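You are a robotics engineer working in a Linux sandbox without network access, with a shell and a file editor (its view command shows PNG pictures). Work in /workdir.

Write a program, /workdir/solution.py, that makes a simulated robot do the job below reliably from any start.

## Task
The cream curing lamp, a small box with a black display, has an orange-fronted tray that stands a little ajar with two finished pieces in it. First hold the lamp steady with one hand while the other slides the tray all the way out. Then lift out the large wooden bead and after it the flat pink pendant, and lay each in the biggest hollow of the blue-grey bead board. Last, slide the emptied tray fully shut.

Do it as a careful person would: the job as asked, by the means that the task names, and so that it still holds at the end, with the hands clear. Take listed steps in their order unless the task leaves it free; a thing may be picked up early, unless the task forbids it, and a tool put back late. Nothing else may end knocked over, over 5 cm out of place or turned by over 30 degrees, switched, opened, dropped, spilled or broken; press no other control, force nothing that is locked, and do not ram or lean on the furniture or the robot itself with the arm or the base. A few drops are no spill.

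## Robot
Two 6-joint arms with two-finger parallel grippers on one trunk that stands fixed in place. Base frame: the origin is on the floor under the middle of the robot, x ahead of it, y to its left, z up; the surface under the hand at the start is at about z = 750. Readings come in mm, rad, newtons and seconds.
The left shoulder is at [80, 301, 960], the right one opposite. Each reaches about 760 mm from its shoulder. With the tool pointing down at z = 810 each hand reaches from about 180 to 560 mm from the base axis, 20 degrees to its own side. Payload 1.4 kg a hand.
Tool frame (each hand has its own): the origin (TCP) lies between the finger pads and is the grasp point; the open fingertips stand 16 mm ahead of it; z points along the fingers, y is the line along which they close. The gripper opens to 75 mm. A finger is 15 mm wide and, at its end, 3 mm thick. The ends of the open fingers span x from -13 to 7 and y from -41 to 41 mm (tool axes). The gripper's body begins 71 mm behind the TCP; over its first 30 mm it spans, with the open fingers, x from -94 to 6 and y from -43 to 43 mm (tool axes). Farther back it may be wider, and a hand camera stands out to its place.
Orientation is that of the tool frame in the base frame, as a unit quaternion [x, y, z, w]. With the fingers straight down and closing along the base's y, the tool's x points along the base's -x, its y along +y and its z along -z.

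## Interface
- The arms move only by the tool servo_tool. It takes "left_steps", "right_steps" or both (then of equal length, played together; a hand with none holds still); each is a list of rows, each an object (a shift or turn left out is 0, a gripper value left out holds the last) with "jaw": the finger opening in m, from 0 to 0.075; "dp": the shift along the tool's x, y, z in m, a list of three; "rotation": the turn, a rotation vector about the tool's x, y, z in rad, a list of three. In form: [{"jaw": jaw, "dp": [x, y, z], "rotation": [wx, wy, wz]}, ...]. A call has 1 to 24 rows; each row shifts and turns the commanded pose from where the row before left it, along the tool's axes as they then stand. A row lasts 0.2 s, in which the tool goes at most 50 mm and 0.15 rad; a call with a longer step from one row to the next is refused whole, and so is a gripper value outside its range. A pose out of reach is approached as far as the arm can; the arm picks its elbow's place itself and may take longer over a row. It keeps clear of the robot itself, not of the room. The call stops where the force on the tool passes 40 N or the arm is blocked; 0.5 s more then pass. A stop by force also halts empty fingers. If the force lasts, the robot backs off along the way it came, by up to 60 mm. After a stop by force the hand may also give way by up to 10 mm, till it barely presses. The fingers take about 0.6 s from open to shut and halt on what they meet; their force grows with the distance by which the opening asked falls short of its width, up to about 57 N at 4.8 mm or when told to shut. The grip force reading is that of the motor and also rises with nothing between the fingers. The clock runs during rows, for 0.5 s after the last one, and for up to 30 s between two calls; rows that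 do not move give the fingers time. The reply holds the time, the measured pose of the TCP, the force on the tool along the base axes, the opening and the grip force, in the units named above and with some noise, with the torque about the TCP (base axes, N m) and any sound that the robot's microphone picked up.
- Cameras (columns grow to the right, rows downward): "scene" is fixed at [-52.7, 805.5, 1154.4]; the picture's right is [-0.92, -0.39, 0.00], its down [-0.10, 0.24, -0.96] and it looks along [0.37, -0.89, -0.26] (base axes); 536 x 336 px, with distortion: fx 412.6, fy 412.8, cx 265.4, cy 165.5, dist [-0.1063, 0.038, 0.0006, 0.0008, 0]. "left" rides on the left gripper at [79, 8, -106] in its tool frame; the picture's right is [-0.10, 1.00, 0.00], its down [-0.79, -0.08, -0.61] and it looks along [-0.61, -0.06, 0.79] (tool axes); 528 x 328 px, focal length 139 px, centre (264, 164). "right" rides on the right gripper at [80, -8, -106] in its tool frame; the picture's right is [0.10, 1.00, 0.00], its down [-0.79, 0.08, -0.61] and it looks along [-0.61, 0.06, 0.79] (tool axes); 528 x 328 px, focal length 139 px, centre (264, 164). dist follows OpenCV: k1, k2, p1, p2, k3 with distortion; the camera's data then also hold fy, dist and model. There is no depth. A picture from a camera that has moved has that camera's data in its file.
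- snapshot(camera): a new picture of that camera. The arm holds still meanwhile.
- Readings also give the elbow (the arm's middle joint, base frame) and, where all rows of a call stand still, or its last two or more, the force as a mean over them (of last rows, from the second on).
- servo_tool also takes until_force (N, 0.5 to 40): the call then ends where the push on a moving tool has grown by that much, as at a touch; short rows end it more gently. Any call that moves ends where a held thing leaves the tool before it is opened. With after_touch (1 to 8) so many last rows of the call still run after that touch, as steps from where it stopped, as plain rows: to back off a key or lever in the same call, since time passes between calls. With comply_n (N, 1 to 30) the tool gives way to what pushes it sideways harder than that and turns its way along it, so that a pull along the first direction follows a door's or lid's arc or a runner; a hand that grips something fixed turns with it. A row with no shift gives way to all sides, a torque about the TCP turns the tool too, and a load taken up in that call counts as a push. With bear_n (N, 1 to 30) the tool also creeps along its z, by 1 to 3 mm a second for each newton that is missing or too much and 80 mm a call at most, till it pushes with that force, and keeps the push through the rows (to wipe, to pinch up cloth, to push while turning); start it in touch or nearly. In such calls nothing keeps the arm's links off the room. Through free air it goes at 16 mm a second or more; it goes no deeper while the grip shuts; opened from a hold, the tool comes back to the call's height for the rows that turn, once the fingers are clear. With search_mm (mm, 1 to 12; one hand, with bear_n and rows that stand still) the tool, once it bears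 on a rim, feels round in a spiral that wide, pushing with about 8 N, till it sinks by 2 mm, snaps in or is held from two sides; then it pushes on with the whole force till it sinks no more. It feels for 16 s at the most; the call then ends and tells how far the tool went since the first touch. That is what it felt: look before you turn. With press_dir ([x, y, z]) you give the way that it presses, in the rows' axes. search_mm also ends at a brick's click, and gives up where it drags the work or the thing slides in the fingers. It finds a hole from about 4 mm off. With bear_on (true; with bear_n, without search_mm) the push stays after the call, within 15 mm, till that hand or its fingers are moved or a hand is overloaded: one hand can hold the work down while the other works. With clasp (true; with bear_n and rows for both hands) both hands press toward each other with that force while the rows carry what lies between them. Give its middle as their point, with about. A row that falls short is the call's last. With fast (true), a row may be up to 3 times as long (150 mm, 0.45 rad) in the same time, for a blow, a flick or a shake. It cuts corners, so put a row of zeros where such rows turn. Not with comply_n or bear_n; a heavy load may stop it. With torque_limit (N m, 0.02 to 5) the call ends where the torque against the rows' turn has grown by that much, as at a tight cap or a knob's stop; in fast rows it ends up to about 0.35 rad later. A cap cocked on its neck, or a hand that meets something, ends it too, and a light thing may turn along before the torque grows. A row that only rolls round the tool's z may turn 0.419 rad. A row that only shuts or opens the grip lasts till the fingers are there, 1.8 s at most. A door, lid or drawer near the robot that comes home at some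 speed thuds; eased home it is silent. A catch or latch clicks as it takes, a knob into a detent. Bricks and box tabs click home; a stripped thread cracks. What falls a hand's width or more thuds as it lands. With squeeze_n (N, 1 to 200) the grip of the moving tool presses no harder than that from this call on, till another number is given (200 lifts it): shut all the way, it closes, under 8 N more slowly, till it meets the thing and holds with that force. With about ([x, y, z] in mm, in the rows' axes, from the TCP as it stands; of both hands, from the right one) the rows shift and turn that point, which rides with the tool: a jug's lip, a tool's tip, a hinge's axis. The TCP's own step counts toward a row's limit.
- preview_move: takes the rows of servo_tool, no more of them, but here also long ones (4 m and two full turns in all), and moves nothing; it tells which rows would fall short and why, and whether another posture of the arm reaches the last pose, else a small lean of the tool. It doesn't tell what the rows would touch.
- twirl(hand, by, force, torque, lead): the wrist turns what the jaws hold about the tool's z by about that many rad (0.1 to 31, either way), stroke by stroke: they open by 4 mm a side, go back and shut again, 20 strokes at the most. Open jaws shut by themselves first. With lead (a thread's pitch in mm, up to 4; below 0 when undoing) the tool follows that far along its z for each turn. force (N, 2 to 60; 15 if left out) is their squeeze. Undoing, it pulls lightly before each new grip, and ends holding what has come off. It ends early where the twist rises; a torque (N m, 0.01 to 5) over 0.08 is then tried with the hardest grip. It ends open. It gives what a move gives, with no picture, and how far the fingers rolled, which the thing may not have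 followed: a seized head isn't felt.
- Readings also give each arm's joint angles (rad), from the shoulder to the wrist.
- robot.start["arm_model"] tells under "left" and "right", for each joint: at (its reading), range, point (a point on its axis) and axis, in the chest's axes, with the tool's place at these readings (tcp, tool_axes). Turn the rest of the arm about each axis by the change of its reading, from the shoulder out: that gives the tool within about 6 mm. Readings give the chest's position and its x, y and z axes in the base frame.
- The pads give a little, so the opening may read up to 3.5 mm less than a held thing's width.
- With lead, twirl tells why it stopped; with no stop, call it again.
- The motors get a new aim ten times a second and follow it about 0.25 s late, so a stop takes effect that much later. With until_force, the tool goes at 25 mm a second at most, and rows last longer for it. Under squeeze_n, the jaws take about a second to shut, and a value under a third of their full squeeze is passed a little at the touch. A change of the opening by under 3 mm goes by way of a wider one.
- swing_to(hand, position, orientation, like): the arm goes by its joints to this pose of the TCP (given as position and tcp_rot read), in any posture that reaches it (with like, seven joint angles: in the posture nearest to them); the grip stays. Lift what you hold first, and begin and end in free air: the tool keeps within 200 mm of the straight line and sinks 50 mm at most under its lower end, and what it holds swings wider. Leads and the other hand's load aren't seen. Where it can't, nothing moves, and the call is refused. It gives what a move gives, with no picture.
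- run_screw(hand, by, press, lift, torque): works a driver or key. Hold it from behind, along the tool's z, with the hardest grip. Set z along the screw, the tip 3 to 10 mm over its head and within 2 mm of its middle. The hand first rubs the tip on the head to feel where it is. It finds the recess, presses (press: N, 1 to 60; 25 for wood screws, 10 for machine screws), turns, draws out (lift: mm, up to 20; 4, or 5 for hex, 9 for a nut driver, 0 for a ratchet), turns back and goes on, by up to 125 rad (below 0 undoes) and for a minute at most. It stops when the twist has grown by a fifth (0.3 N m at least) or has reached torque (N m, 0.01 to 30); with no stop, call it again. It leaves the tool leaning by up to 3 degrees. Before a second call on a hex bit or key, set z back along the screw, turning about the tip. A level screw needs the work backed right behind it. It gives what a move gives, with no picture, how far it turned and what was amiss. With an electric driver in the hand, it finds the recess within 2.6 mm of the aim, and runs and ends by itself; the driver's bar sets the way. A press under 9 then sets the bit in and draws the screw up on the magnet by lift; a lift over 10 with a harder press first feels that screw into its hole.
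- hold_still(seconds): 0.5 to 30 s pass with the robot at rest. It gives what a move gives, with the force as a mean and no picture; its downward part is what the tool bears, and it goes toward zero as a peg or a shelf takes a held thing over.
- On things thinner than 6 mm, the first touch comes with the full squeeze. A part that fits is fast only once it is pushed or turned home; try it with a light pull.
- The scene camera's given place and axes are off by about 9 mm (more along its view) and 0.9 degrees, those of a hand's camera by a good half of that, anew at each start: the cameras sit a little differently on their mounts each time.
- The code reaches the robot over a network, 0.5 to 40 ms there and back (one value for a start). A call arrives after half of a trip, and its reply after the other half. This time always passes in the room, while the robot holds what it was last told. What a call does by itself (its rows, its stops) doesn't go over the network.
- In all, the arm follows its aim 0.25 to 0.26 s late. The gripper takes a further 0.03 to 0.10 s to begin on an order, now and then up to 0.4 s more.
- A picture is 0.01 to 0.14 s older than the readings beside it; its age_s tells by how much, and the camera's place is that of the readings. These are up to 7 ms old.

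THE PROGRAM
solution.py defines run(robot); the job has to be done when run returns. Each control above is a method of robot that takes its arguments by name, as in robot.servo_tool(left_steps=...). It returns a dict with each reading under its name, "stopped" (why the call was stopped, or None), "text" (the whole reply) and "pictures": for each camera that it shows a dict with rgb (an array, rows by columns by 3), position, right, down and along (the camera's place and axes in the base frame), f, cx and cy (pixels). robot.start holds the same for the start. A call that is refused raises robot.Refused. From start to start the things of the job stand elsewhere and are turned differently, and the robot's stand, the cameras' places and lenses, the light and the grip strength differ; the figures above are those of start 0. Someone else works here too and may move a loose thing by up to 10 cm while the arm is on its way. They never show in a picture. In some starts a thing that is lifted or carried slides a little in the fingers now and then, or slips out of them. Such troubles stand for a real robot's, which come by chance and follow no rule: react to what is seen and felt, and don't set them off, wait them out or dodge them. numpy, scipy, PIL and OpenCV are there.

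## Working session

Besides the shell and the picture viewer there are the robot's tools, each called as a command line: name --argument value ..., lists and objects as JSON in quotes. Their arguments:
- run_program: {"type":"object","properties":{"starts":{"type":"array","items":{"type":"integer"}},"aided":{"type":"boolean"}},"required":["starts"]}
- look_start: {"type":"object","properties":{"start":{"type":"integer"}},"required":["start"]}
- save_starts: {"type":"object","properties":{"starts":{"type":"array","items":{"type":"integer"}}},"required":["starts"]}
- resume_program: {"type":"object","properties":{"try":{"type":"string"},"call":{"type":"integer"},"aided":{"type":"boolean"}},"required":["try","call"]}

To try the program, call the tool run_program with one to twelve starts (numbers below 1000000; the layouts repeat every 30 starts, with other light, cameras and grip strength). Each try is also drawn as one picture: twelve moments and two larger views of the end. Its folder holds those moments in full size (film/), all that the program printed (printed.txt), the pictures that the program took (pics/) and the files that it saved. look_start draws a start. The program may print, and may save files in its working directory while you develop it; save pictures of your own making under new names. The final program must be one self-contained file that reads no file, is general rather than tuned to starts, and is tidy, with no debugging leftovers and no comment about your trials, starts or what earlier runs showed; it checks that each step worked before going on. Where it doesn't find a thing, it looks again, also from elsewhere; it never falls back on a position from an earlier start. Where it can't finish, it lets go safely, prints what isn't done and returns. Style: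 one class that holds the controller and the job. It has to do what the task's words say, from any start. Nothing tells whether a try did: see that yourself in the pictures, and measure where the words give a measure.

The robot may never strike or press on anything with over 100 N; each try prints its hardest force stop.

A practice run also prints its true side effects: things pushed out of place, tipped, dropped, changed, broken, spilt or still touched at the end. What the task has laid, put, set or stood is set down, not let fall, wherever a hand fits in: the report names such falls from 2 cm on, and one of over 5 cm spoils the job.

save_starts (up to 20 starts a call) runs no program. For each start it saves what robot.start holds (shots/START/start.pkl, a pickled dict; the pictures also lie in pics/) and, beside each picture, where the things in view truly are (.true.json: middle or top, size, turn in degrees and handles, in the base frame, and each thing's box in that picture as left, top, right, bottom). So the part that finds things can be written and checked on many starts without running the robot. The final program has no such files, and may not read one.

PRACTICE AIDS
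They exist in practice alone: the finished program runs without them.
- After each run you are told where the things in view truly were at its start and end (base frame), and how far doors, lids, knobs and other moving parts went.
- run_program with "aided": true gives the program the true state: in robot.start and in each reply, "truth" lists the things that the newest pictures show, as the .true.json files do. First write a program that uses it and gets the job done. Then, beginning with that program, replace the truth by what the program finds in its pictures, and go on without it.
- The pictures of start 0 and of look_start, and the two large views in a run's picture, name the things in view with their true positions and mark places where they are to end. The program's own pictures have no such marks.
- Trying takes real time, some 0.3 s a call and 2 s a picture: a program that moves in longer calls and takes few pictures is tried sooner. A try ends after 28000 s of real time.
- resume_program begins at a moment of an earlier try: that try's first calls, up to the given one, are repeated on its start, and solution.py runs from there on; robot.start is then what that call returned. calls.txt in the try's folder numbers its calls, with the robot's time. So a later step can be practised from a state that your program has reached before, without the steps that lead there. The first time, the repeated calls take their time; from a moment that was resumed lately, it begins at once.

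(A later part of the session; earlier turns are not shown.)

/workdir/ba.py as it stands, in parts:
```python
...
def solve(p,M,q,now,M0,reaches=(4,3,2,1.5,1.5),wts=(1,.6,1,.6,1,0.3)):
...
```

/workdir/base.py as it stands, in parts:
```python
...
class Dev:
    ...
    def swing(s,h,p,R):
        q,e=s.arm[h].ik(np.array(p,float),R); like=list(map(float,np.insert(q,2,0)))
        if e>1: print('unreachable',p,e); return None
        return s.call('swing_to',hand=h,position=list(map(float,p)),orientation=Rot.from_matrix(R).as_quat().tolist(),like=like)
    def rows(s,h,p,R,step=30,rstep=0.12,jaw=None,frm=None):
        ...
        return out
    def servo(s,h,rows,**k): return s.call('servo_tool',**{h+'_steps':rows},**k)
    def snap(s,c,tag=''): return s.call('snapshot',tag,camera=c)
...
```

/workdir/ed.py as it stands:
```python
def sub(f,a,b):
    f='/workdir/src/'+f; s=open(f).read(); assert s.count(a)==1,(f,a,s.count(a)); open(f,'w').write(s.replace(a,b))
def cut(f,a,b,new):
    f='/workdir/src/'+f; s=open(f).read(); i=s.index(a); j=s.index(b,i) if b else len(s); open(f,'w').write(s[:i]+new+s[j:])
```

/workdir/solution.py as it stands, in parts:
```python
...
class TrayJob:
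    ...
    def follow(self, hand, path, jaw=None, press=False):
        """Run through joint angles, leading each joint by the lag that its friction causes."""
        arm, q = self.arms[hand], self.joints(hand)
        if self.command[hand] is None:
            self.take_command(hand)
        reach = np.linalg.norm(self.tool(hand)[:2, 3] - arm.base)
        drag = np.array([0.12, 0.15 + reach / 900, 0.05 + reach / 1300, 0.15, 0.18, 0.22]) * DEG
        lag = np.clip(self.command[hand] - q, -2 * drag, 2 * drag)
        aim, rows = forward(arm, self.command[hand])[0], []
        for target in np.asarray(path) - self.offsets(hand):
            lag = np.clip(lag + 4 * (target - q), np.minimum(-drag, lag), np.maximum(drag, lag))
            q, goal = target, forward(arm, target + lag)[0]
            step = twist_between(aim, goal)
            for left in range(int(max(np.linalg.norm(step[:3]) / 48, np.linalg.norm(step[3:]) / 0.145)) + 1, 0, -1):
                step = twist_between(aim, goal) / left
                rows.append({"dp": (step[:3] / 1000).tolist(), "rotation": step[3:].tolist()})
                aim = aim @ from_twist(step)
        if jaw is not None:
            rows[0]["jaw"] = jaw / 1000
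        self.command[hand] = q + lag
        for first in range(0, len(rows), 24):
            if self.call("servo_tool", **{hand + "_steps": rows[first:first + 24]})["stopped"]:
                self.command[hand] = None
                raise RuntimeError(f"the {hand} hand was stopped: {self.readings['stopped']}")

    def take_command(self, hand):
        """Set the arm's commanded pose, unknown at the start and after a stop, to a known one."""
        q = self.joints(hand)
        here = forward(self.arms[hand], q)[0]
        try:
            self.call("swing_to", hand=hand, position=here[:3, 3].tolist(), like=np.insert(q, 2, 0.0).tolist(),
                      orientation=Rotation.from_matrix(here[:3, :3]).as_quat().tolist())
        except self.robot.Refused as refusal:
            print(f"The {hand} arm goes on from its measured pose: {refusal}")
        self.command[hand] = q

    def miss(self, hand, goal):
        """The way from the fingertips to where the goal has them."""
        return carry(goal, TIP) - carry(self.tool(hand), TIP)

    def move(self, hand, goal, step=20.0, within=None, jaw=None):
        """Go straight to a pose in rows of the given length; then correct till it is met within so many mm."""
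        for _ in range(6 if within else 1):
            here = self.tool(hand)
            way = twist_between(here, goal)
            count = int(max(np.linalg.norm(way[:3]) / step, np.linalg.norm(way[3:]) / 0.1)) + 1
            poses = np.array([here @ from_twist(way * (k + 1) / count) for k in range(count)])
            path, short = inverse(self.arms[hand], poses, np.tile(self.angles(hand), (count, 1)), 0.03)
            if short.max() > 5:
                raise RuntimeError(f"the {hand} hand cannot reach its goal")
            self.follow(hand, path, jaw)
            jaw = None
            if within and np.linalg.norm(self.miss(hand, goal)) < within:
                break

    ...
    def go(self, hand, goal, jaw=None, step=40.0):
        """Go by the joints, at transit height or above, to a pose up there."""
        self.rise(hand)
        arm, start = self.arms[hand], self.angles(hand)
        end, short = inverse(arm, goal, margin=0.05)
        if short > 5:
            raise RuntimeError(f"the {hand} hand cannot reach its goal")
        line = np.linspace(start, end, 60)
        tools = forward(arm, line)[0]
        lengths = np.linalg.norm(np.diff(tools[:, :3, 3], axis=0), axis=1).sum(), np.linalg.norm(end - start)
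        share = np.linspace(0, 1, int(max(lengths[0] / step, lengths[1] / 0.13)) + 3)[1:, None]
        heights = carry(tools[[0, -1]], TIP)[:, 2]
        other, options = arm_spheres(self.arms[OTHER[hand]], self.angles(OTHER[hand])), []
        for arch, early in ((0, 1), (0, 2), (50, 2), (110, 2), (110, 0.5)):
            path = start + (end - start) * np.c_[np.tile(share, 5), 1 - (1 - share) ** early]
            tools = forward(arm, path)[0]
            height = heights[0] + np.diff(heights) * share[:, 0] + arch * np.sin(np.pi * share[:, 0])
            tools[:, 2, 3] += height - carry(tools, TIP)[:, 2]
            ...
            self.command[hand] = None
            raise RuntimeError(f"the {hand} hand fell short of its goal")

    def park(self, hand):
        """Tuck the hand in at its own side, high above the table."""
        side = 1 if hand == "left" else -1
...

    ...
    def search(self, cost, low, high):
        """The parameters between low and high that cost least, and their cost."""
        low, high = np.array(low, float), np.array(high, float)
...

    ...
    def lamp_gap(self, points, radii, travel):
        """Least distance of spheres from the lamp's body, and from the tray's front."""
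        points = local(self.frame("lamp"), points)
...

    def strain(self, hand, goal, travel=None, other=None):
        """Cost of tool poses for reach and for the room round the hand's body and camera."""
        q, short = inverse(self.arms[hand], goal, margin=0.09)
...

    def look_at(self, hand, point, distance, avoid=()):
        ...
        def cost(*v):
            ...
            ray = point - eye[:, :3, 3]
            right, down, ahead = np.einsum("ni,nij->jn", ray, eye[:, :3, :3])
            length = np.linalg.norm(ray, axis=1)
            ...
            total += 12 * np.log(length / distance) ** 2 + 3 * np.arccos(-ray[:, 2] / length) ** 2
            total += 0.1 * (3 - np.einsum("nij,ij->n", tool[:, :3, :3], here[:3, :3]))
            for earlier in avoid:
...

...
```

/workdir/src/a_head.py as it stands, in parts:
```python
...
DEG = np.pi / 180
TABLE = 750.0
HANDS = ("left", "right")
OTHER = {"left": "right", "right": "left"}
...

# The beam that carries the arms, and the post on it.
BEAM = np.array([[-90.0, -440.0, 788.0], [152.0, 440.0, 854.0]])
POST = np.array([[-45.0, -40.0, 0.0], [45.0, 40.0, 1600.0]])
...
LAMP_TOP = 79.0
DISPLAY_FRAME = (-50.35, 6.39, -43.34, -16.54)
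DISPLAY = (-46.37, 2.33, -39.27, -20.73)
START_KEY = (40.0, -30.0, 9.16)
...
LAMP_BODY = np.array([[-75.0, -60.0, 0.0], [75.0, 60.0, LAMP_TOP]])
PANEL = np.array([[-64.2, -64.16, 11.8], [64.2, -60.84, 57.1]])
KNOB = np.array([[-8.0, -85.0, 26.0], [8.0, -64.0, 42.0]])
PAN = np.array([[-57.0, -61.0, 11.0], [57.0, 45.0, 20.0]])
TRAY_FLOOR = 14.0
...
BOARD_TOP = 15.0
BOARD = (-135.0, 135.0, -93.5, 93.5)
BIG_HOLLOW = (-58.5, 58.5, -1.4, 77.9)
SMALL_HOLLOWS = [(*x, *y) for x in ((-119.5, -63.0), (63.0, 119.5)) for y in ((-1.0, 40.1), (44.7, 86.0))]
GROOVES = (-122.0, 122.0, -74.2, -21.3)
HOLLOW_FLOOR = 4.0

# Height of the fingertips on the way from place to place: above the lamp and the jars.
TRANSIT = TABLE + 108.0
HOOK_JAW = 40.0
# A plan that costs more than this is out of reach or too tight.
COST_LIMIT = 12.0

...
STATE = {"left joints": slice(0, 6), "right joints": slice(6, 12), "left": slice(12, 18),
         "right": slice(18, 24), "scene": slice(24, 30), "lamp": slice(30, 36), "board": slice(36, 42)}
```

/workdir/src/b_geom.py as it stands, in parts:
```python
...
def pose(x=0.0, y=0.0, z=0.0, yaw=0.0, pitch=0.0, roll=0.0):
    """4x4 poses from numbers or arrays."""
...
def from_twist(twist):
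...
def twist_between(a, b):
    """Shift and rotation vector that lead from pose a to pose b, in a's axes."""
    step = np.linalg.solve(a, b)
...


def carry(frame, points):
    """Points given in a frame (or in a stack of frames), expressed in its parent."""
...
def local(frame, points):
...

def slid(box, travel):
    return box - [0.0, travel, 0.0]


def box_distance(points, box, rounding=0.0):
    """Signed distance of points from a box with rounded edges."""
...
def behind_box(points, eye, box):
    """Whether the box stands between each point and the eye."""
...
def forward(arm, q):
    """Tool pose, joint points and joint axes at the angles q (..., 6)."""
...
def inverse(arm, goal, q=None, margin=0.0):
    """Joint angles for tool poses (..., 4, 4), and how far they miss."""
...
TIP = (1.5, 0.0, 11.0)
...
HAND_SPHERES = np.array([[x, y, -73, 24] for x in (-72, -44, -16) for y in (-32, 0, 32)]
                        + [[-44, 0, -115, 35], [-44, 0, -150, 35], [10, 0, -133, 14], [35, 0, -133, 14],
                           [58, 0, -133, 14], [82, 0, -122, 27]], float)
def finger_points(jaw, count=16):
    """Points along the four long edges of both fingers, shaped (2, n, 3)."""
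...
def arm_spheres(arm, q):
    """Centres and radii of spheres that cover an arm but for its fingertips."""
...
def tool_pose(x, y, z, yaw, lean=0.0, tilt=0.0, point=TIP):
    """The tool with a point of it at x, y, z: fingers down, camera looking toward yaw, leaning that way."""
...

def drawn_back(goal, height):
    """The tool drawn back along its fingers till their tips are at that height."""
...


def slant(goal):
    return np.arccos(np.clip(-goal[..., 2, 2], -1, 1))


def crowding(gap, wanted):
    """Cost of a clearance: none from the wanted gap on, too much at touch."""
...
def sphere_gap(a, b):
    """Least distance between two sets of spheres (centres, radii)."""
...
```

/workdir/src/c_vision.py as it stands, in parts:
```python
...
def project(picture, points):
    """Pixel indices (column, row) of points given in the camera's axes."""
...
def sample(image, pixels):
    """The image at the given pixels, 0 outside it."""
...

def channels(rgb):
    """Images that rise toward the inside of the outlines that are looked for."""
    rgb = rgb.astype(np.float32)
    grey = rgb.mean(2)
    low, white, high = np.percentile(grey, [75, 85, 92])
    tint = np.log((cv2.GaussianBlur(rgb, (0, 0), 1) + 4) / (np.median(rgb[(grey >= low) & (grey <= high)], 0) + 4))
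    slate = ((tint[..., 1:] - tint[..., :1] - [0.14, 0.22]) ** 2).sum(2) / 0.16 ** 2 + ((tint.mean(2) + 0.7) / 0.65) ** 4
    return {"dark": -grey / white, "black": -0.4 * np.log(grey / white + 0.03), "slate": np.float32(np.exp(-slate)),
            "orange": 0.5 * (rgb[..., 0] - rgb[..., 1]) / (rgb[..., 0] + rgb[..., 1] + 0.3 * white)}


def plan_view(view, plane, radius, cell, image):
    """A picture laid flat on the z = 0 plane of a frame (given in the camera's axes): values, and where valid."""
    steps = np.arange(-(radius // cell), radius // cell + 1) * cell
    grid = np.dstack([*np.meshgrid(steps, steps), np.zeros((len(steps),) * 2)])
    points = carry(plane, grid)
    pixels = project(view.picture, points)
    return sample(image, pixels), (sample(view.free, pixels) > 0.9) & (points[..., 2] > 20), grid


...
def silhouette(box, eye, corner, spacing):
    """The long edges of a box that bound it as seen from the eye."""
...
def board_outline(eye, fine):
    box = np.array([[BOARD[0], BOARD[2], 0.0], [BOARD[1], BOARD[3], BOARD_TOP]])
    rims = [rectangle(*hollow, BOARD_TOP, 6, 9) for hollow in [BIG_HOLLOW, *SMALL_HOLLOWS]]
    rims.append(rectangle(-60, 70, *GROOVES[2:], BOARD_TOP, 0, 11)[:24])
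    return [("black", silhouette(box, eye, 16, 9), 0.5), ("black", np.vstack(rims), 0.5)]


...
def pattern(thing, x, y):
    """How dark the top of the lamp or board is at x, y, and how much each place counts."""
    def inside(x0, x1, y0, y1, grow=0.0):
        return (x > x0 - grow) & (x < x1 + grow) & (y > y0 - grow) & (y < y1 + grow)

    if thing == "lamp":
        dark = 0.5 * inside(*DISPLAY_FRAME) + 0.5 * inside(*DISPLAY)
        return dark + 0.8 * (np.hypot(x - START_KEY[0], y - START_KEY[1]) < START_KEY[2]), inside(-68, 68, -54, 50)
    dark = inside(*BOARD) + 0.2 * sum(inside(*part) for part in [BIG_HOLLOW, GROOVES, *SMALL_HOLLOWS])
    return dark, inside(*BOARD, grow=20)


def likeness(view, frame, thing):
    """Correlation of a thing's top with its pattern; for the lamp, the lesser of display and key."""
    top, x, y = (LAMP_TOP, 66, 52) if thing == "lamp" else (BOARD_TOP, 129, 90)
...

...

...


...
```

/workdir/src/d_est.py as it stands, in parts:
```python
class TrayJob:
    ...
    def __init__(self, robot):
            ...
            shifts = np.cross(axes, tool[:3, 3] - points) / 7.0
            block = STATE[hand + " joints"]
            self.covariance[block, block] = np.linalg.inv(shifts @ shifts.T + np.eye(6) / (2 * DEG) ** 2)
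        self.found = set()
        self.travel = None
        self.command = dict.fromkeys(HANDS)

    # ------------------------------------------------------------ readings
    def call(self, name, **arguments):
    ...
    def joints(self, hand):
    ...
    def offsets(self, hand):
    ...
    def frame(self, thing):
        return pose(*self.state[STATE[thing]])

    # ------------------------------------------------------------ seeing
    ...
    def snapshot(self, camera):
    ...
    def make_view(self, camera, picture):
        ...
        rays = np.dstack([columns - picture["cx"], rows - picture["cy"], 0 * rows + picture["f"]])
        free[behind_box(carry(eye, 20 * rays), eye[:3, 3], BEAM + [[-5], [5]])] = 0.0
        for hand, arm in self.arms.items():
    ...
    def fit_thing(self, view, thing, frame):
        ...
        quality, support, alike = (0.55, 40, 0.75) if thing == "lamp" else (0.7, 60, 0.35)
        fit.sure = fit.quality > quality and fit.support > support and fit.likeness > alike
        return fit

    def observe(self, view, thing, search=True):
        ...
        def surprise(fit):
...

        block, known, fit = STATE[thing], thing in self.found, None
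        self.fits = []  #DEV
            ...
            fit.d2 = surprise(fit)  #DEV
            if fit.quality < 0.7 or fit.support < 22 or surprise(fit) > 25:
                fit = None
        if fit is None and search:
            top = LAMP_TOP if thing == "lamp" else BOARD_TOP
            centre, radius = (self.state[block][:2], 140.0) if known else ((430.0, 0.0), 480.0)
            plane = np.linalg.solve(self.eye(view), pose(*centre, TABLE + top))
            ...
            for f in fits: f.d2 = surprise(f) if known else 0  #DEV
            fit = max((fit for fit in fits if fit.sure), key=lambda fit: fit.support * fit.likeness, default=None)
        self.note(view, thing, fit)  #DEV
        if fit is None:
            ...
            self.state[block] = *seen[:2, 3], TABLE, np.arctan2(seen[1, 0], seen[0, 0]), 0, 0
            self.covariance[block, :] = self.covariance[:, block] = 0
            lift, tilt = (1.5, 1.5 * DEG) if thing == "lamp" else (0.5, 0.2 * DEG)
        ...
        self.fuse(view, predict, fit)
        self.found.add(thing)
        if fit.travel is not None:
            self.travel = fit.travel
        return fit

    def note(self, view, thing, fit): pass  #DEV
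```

View /tmp/a.png

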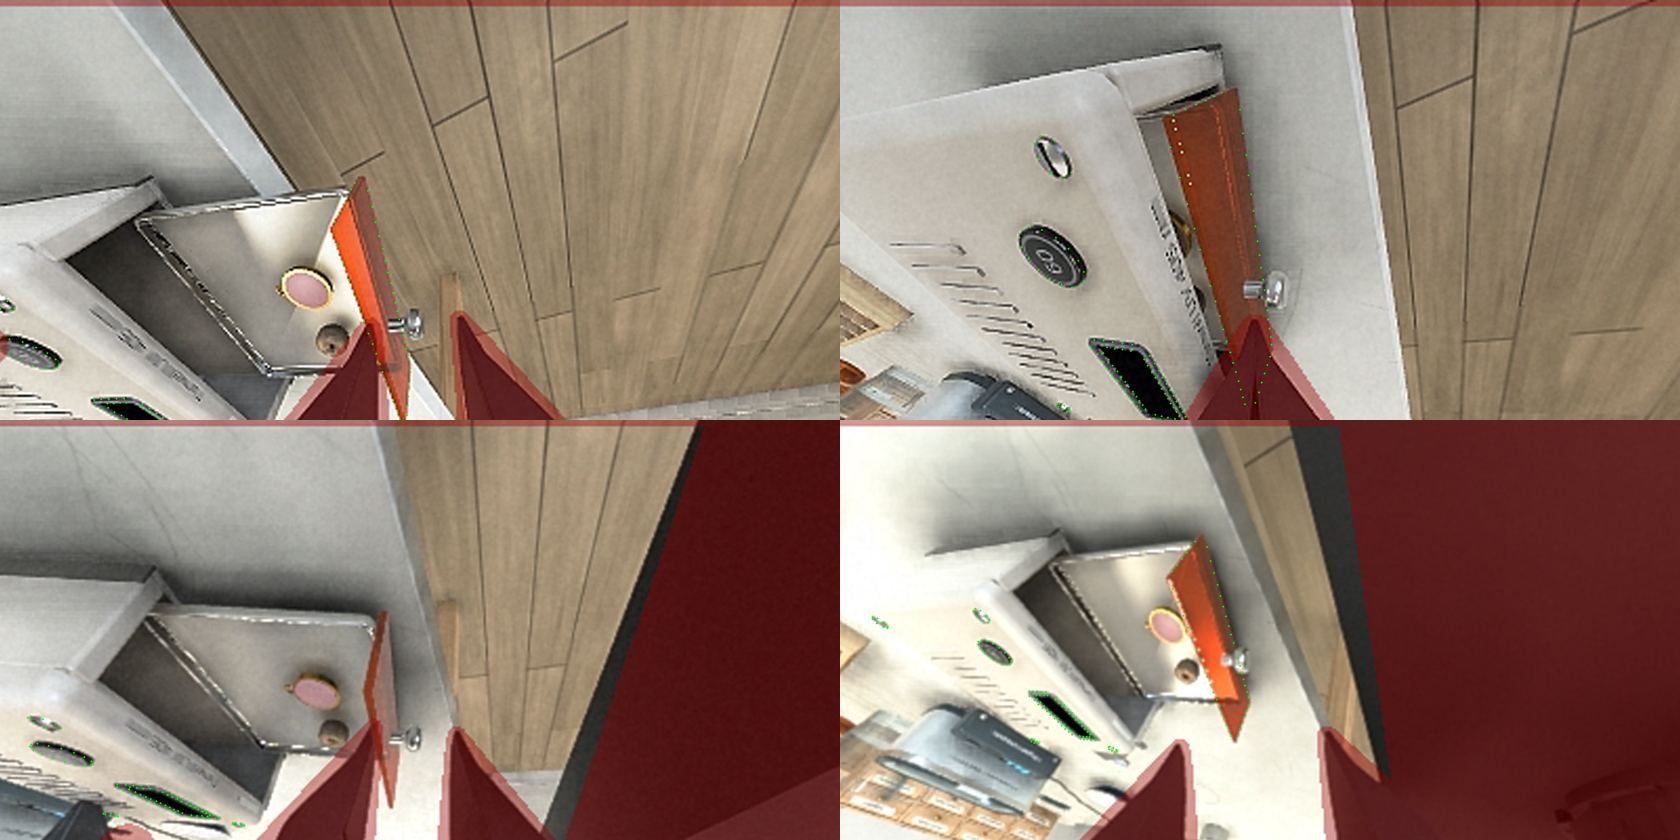

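```bash
cd /workdir && cp -r src src_bak1 && python3 - <<'E'
from ed import *
# ---- head
sub('a_head.py','''# The beam that carries the arms, and the post on it.''','''# The beam that carries the arms, and the post that it sits on.''')
sub('a_head.py','''HOLLOW_FLOOR = 4.0
''','''HOLLOW_FLOOR = 4.0
BIG_FLOOR = (-54.5, 54.5, 13.8, 75.8)

# Width, height of what is seen of them, its area, and how far below their rest the fingertips aim.
PIECES = {"bead": SimpleNamespace(width=19.0, middle=7.0, area=255.0, dip=1.0),
          "pendant": SimpleNamespace(width=27.0, middle=4.0, area=430.0, dip=3.5)}
''')
# ---- geometry
cut('b_geom.py','def drawn_back(goal, height):','def slant(','''def raised(goal, height=TRANSIT):
    """The tool straight above a pose, with its fingertips at that height."""
    return pose(z=height - carry(goal, TIP)[..., 2]) @ goal


''')
sub('b_geom.py','''def slid(box, travel):''','''def within(area, x, y, grow=0.0):
    return (x > area[0] - grow) & (x < area[1] + grow) & (y > area[2] - grow) & (y < area[3] + grow)


def block(area, bottom, top):
    return np.array([[area[0], area[2], bottom], [area[1], area[3], top]])


def slid(box, travel):''')
# ---- vision
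cut('c_vision.py','def channels(rgb):','def plan_view','''def channels(rgb):
    """Images that rise toward the inside of the things that are looked for."""
    rgb = rgb.astype(np.float32)
    grey = rgb.mean(2)
    low, white, high = np.percentile(grey, [75, 85, 92])
    tint = np.log((cv2.GaussianBlur(rgb, (0, 0), 0.7) + 4) / (np.median(rgb[(grey >= low) & (grey <= high)], 0) + 4))
    red, yellow, light = tint[..., 0] - tint[..., 1], tint[..., 1] - tint[..., 2], tint.mean(2)
    slate = ((red + 0.14) ** 2 + (red + yellow + 0.22) ** 2) / 0.16 ** 2 + ((light + 0.7) / 0.65) ** 4
    lit = np.clip((light + 2.0) / 0.6, 0, 1) * np.clip((0.65 - red) / 0.2, 0, 1)
    images = {"dark": -grey / white, "black": -0.4 * np.log(grey / white + 0.03), "slate": np.exp(-slate),
              "orange": 0.5 * (rgb[..., 0] - rgb[..., 1]) / (rgb[..., 0] + rgb[..., 1] + 0.3 * white),
              "bead": lit * np.clip(np.minimum(red + yellow, 3 * np.minimum(red, yellow)), -0.1, 0.7),
              "pendant": lit * np.clip(np.minimum(red - yellow, 2 * red), -0.1, 0.5),
              "tint": np.dstack([red, yellow, light])}
    return {name: image.astype(np.float32) for name, image in images.items()}


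''')
sub('c_vision.py','''    box = np.array([[BOARD[0], BOARD[2], 0.0], [BOARD[1], BOARD[3], BOARD_TOP]])
''','')
sub('c_vision.py','silhouette(box, eye, 16, 9)','silhouette(block(BOARD, 0, BOARD_TOP), eye, 16, 9)')
cut('c_vision.py','''    def inside(x0, x1, y0, y1, grow=0.0):''','def likeness','''    if thing == "lamp":
        dark = 0.5 * within(DISPLAY_FRAME, x, y) + 0.5 * within(DISPLAY, x, y)
        key = np.hypot(x - START_KEY[0], y - START_KEY[1]) < START_KEY[2]
        return dark + 0.8 * key, within((-68, 68, -54, 50), x, y)
    dark = within(BOARD, x, y) + 0.2 * sum(within(part, x, y) for part in [BIG_HOLLOW, GROOVES, *SMALL_HOLLOWS])
    return dark, within(BOARD, x, y, 20)


''')
open('/workdir/src/c_vision.py','a').write('''

def colour_spots(view, plane, name, radius):
    """Places in a plane where a piece's colour stands out from the surroundings, the clearest first."""
    cell, width = 2.0, PIECES[name].width
    image, valid, grid = plan_view(view, plane, radius, cell, view.channels[name])
    inner, outer = (cv2.GaussianBlur(image * valid, (0, 0), share * width / cell) for share in (0.25, 0.7))
    score = (inner - outer) * valid
    peaks = (score > 0.04) & (score == cv2.dilate(score, np.ones((7, 7))))
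    return grid[peaks][np.argsort(-score[peaks])]


def measure_piece(view, plane, name):
    """The middle (in the camera's axes) of the piece near a plane's origin; None if something else is there."""
    piece, cell = PIECES[name], 0.75
    if name == "bead":
        # A bead looks alike from all sides: face the plane toward the camera.
        plane = from_twist(np.r_[plane[:3, 3], np.cross([0, 0, 1], plane[:3, 3]) / np.linalg.norm(plane[:3, 3])])
    for _ in range(3):
        image, valid, grid = plan_view(view, plane, 1.2 * piece.width, cell, view.channels[name])
        out = np.hypot(grid[..., 0], grid[..., 1]) / piece.width
        core, ring = out < 0.33, (out > 0.75) & (out < 1.0) & valid
        if not valid[out < 0.45].all() or not ring.any():
            return None
        inside, outside = np.median(image[core]), np.median(image[ring])
        blob = cv2.morphologyEx(np.uint8(image > (inside + outside) / 2), cv2.MORPH_OPEN, np.ones((5, 5)))
        labels = cv2.connectedComponents(blob)[1]
        if inside < 0.15 or inside - outside < 0.11 or not blob[core].any():
            return None
        blob = labels == np.bincount(labels[core])[1:].argmax() + 1
        hull = cv2.moments(cv2.convexHull(np.float32(grid[blob][:, :2])))
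        plane = plane @ pose(hull["m10"] / hull["m00"], hull["m01"] / hull["m00"])
    spread = np.linalg.eigvalsh([[hull["mu20"], hull["mu11"]], [hull["mu11"], hull["mu02"]]])
    shape = hull["m00"] / piece.area, np.sqrt(spread[0] / spread[1]), blob.sum() * cell ** 2 / hull["m00"]
    view.shapes = getattr(view, 'shapes', []) + [(name, inside, outside, *shape)]  #DEV
    return plane[:3, 3] if 0.6 < shape[0] < 1.5 and shape[1] > 0.62 and shape[2] > 0.8 else None


def loop_heading(view, plane):
    """Where in its plane the golden loop stands out from the pendant at the origin."""
    angles = np.arange(0, 360, 10) * DEG
    rings = np.array([np.c_[radius * np.cos(angles), radius * np.sin(angles), 0 * angles] for radius in (16.5, 18, 19.5)])
    gold = sample(view.channels["tint"][..., 1].copy(), project(view.picture, carry(plane, rings))).mean(0)
    return angles[(gaussian_filter1d(gold, 0.8, mode="wrap") - gaussian_filter1d(gold, 3, mode="wrap")).argmax()]


def bare_table(view, plane, radius, cell):
    """A grid on the table, and how far each of its points is from anything that is not plain table."""
    tint, valid, grid = plan_view(view, plane, radius, cell, view.channels["tint"])
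    light = tint[..., 2].copy()
    edges = np.abs(cv2.GaussianBlur(light, (0, 0), 2 / cell) - cv2.GaussianBlur(light, (0, 0), 6 / cell))
    bare = valid & (edges < 0.045) & (light > -0.6) & (np.abs(tint[..., :2]).max(2) < 0.1)
    return grid, cell * cv2.distanceTransform(np.pad(np.uint8(bare), 1), cv2.DIST_L2, 5)[1:-1, 1:-1]
''')
# ---- estimation
sub('d_est.py','BEAM + [[-5], [5]]','BEAM + [[-10], [10]]')
sub('d_est.py','''        self.command = dict.fromkeys(HANDS)
''','''        self.hints = {"lamp": [], "board": []}
        self.command = dict.fromkeys(HANDS)
        self.margin = 18.0
        self.pieces = {}
        self.held = None
''')
sub('d_est.py','''        return pose(*self.state[STATE[thing]])
''','''        return pose(z=TABLE) if thing == "table" else pose(*self.state[STATE[thing]])
''')
sub('d_est.py','''        fit.sure = fit.quality > quality and fit.support > support and fit.likeness > alike
''','''        eye = local(fit.frame @ pose(z=TOPS[thing]), (0, 0, 0))
        fit.grazing = eye[2] < 0.3 * np.linalg.norm(eye)
        fit.sure = fit.quality > quality and fit.support > support and fit.likeness > alike and not fit.grazing
''')
sub('a_head.py','''BIG_FLOOR = (-54.5, 54.5, 13.8, 75.8)
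''','''BIG_FLOOR = (-54.5, 54.5, 13.8, 75.8)
TOPS = {"lamp": LAMP_TOP, "board": BOARD_TOP}
''')
sub('d_est.py','''            if fit.quality < 0.7 or fit.support < 22 or surprise(fit) > 25:
''','''            if not (fit.sure or fit.quality > 0.7 and fit.support > 22 and not fit.grazing) or surprise(fit) > 25:
''')
sub('d_est.py','''            top = LAMP_TOP if thing == "lamp" else BOARD_TOP
''','''            top = TOPS[thing]
''')
sub('d_est.py','''            fit = max((fit for fit in fits if fit.sure), key=lambda fit: fit.support * fit.likeness, default=None)
''','''            self.hints[thing] += [(fit.support * fit.likeness, carry(self.eye(view), fit.frame[:3, 3])) for fit in fits]
            fit = max((fit for fit in fits if fit.sure), key=lambda fit: fit.support * fit.likeness, default=None)
''')
sub('d_est.py','''        self.found.add(thing)
        if fit.travel is not None:''','''        self.found.add(thing)
        self.hints[thing].clear()
        if fit.travel is not None:''')
sub('d_est.py','block, known, fit = STATE[thing]','part, known, fit = STATE[thing]')
s=open('/workdir/src/d_est.py').read()
s=s.replace('[block]','[part]').replace('[block, block]','[part, part]').replace('[block, :]','[part, :]').replace('[:, block]','[:, part]').replace('block = STATE','part = STATE')
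s=s.replace('''
    def note(self, view, thing, fit): pass  #DEV''','''
    def resting_place(self, eye, point, name):
        """Where a piece lies that is seen from the eye toward a point: on the lamp, the tray, the board or the table."""
        levels = [("lamp top", "lamp", LAMP_TOP, [(-66, 66, -51, 51)]),
                  ("tray", "lamp", TRAY_FLOOR, [(PAN[0, 0], PAN[1, 0], PAN[0, 1] - self.travel, PAN[0, 1])]),
                  ("big hollow", "board", HOLLOW_FLOOR, [BIG_HOLLOW]), ("small hollow", "board", HOLLOW_FLOOR, SMALL_HOLLOWS),
                  ("board top", "board", BOARD_TOP - 3 * (name == "bead"), [BOARD]), ("table", "table", 0.0, None)]
        for on, thing, height, areas in levels:
            a, b = local(self.frame(thing), [eye, point])
            x, y, _ = a + (b - a) * (height + PIECES[name].middle - a[2]) / (b[2] - a[2])
            if areas is None or any(within(area, x, y) for area in areas):
                return SimpleNamespace(on=on, thing=thing, at=np.array([x, y, height]), loop=None)

    def where(self, place):
        return carry(self.frame(place.thing), place.at)

    def see_piece(self, view, name, near, radius):
        """The place of the piece that a view shows closest to a point, or None."""
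        eye, places = self.eye(view), []
        plane = pose(*near) @ pose(z=PIECES[name].middle)

        def plane_at(place):
            return np.linalg.solve(eye, self.frame(place.thing) @ pose(*place.at) @ pose(z=PIECES[name].middle))

        for spot in colour_spots(view, np.linalg.solve(eye, plane), name, radius)[:40]:
            middle = measure_piece(view, plane_at(self.resting_place(eye[:3, 3], carry(plane, spot), name)), name)
            if middle is not None:
                places.append(self.resting_place(eye[:3, 3], carry(eye, middle), name))
        place = min(places, key=lambda place: np.linalg.norm(self.where(place) - near), default=None)
        if place and name == "pendant":
            place.loop = loop_heading(view, plane_at(place) @ pose(z=-2))
        self.note3(view, name, place, places)  #DEV
        return place

    def note(self, view, thing, fit): pass  #DEV
    def note3(self, *a): pass  #DEV''')
open('/workdir/src/d_est.py','w').write(s)
E
cat > src/e_move.py <<'E'

    # ------------------------------------------------------------ moving

    def follow(self, hand, path, jaw=None):
        """Run through joint angles, leading each joint by the lag that its friction causes."""
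        arm, q = self.arms[hand], self.joints(hand)
        if self.command[hand] is None:
            self.take_command(hand)
        reach = np.linalg.norm(self.tool(hand)[:2, 3] - arm.base)
        drag = np.array([0.12, 0.15 + reach / 900, 0.05 + reach / 1300, 0.15, 0.18, 0.22]) * DEG
        lag = np.clip(self.command[hand] - q, -2 * drag, 2 * drag)
        aim, rows = forward(arm, self.command[hand])[0], []
        for target in np.asarray(path) - self.offsets(hand):
            lag = np.clip(lag + 4 * (target - q), np.minimum(-drag, lag), np.maximum(drag, lag))
            q, goal = target, forward(arm, target + lag)[0]
            step = twist_between(aim, goal)
            for left in range(int(max(np.linalg.norm(step[:3]) / 48, np.linalg.norm(step[3:]) / 0.145)) + 1, 0, -1):
                step = twist_between(aim, goal) / left
                rows.append({"dp": (step[:3] / 1000).tolist(), "rotation": step[3:].tolist()})
                aim = aim @ from_twist(step)
        if jaw is not None and not self.holds(hand):
            rows[0]["jaw"] = jaw / 1000
        self.command[hand] = None
        for first in range(0, len(rows), 24):
            reply = self.call("servo_tool", **{hand + "_steps": rows[first:first + 24]})
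            if reply["stopped"]:
                raise RuntimeError(f"the {hand} hand was stopped: {reply['stopped']}")
            if "out of reach" in reply["text"]:
                self.margin += 8.0
                raise RuntimeError(f"the {hand} arm could not follow its way")
        self.command[hand] = q + lag

    def take_command(self, hand):
        """Set the arm's commanded pose, unknown at the start and after a stop, to a known one."""
        q = self.joints(hand)
        here = forward(self.arms[hand], q)[0]
        try:
            self.call("swing_to", hand=hand, position=here[:3, 3].tolist(), like=np.insert(q, 2, 0.0).tolist(),
                      orientation=Rotation.from_matrix(here[:3, :3]).as_quat().tolist())
        except self.robot.Refused as refusal:
            print(f"The {hand} arm goes on from its measured pose: {refusal}")
        self.command[hand] = q

    def holds(self, hand):
        return self.held is not None and self.held.hand == hand

    def miss(self, hand, goal):
        """The way from the fingertips to where the goal has them."""
        return carry(goal, TIP) - carry(self.tool(hand), TIP)

    def move(self, hand, goal, step=20.0, tolerance=None, jaw=None):
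        """Go straight to a pose in rows of the given length; then correct till it is met within the tolerance."""
        for _ in range(6 if tolerance else 1):
            here = self.tool(hand)
            way = twist_between(here, goal)
            count = int(max(np.linalg.norm(way[:3]) / step, np.linalg.norm(way[3:]) / 0.1)) + 1
            poses = np.array([here @ from_twist(way * (k + 1) / count) for k in range(count)])
            path, short = inverse(self.arms[hand], poses, np.tile(self.angles(hand), (count, 1)), 0.03)
            if short.max() > 5:
                raise RuntimeError(f"the {hand} hand cannot reach its goal")
            self.follow(hand, path, jaw)
            jaw = None
            if tolerance and np.linalg.norm(self.miss(hand, goal)) < tolerance:
                break
        if tolerance and np.linalg.norm(self.miss(hand, goal)) > tolerance + 5:
            self.command[hand] = None
            raise RuntimeError(f"the {hand} hand does not settle at its goal")

    def rise(self, hand):
        """Lift the hand straight up to the transit height."""
        here = self.tool(hand)
        if carry(here, TIP)[2] < TRANSIT - 8:
            self.move(hand, raised(here), 12)

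    def go(self, hand, goal, jaw=None):
        """Go by the joints, at transit height or above, to a pose up there."""
        self.rise(hand)
        arm, start = self.arms[hand], self.angles(hand)
        end, short = inverse(arm, goal, margin=0.05)
        if short > 5:
            raise RuntimeError(f"the {hand} hand cannot reach its goal")
        tools = forward(arm, np.linspace(start, end, 60))[0]
        lengths = np.linalg.norm(np.diff(tools[:, :3, 3], axis=0), axis=1).sum(), np.linalg.norm(end - start)
        share = np.linspace(0, 1, int(max(lengths[0] / 40, lengths[1] / 0.13)) + 3)[1:, None]
        heights = carry(tools[[0, -1]], TIP)[:, 2]
        other, options = arm_spheres(self.arms[OTHER[hand]], self.angles(OTHER[hand])), []
        for arch, early in ((0, 1), (0, 2), (50, 2), (110, 2), (110, 0.5)):
            path = start + (end - start) * np.c_[np.tile(share, 5), 1 - (1 - share) ** early]
            tools = forward(arm, path)[0]
            height = heights[0] + np.diff(heights) * share[:, 0] + arch * np.sin(np.pi * share[:, 0])
            path = inverse(arm, raised(tools, height), path, 0.04)[0]
            gap = min(sphere_gap(arm_spheres(arm, path), other).min(), self.frame_gap(hand, path).min() + 18)
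            options.append((min(gap, 30), path))
            if gap >= 30:
                break
        self.follow(hand, max(options, key=lambda option: option[0])[1], jaw)
        if np.linalg.norm(self.miss(hand, goal)) > 25:
            self.command[hand] = None
            raise RuntimeError(f"the {hand} hand fell short of its goal")

    def park(self, hand):
        """Tuck the hand in at its own side, high above the table."""
        x, y = self.arms[hand].base
        goal = tool_pose(x + 190, y + 120 * np.sign(y), TABLE + 230, 0.56 * np.sign(y), 0.15)
        if np.linalg.norm(self.miss(hand, goal)) > 20:
            self.go(hand, goal, jaw=75)

    def grip(self, hand, jaw, **options):
        self.call("servo_tool", **{hand + "_steps": [{"jaw": min(jaw, 75) / 1000}]}, **options)

    # ------------------------------------------------------------ planning

    def search(self, cost, low, high):
        """The parameters between low and high that cost least, and their cost."""
        low, high = np.array(low, float), np.array(high, float)
        trials = self.rng.uniform(low, high, (800, len(low)))
        costs = cost(*trials.T)
        for spread in (0.15, 0.1, 0.06, 0.04, 0.02):
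            best = np.argsort(costs)[:12]
            more = np.repeat(trials[best], 12, 0)
            more = np.clip(more + spread * (high - low) * self.rng.normal(size=more.shape), low, high)
            trials, costs = np.r_[trials[best], more], np.r_[costs[best], cost(*more.T)]
        return trials[costs.argmin()], costs.min()

    def frame_gap(self, hand, q):
        """How far the hand stays outside the room that the robot keeps round its beam, post and shoulder."""
        arm = self.arms[hand]
        tool = forward(arm, q)[0]
        centres, radii = carry(tool, HAND_SPHERES[:, :3]), HAND_SPHERES[:, 3]
        shoulder = np.hypot(np.linalg.norm(centres[..., :2] - arm.base, axis=-1), np.maximum(centres[..., 2] - 1000, 0))
        body = np.min([box_distance(centres, BEAM) - 10, box_distance(centres, POST) - 10, shoulder - 48], 0) - radii
        fingers = box_distance(carry(tool, finger_points(75, 6).reshape(-1, 3)), BEAM) - 8
        return np.minimum(body.min(-1), fingers.min(-1))

    def lamp_gap(self, points, radii, travel):
        """Least distance of spheres from the lamp's body, and from the tray's front."""
        points = local(self.frame("lamp"), points)
        front = np.minimum(box_distance(points, slid(PANEL, travel)), box_distance(points, slid(KNOB, travel), 5))
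        return (box_distance(points, LAMP_BODY, 6) - radii).min(-1), (front - radii).min(-1)

    def strain(self, hand, goal, travel=None, other=None):
        """Cost of tool poses for reach and for the room round the hand's body and camera."""
        q, short = inverse(self.arms[hand], goal, margin=0.09)
        spheres = arm_spheres(self.arms[hand], q)
        cost = np.where(short > 0.5, COST_LIMIT + short, 0) + 5 * np.maximum(0.9 - q[..., 2], 0) ** 2
        cost += crowding(self.frame_gap(hand, q), self.margin)
        cost += 0.3 * crowding((spheres[0][..., 2] - spheres[1]).min(-1) - TABLE, 70)
        if travel is not None:
            cost += crowding(np.minimum(*self.lamp_gap(*spheres, travel)), 12)
        if other is not None:
            cost += crowding(sphere_gap(spheres, other) + 5, 50)
        return cost

    def hidden(self, point, eyes):
        """Whether the beam, the lamp or the tray's front hides a point from the eyes."""
        hidden = behind_box(point, eyes, BEAM)
        if "lamp" in self.found:
            point, eyes = local(self.frame("lamp"), point), local(self.frame("lamp"), eyes)
            for box in (LAMP_BODY, slid(PANEL, self.travel or 0.0)):
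                grown = box + [[-12, -12, 0], [12, 12, 0]]
                hidden |= behind_box(point, eyes, grown if box_distance(point, grown) > 0 else box - [0, 0, 1])
        return hidden

    def look_at(self, hands, point, distance, avoid=()):
        """Take a picture of a point from about that distance, from as steeply above as one of the hands can."""
        def goal(x, y, z, yaw, lean):
            return tool_pose(point[0] + x, point[1] + y, z, yaw, lean)

        def cost(*v):
            tool = goal(*v)
            eye = tool @ self.mounts[hand]
            ray = point - eye[:, :3, 3]
            right, down, ahead = np.einsum("ni,nij->jn", ray, eye[:, :3, :3])
            length = np.linalg.norm(ray, axis=1)
            total = 25 * (np.arctan2(down, ahead) + 0.47) ** 2 + 6 * np.arctan2(right, ahead) ** 2
            total += 12 * np.log(length / distance) ** 2 + 3 * np.arccos(-ray[:, 2] / length) ** 2
            total += 0.1 * (3 - np.einsum("nij,ij->n", tool[:, :3, :3], self.tool(hand)[:3, :3]))
            for earlier in avoid:
                total += 4 * np.exp(-((eye[:, :3, 3] - earlier) ** 2).sum(1) / 90 ** 2)
            return total + 6 * self.hidden(point, eye[:, :3, 3]) + self.strain(hand, tool)

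        options = {}
        for hand in hands:
            best, total = self.search(cost, (-260, -260, TRANSIT, -np.pi, -0.15), (160, 260, TABLE + 300, np.pi, 0.6))
            options[hand] = total + 0.003 * np.linalg.norm(self.miss(hand, goal(*best))), goal(*best)
        hand = min(options, key=lambda hand: options[hand][0])
        self.park(OTHER[hand])
        self.go(hand, options[hand][1], jaw=75)
        return self.snapshot(hand)
E
```

```text
(no output)
```

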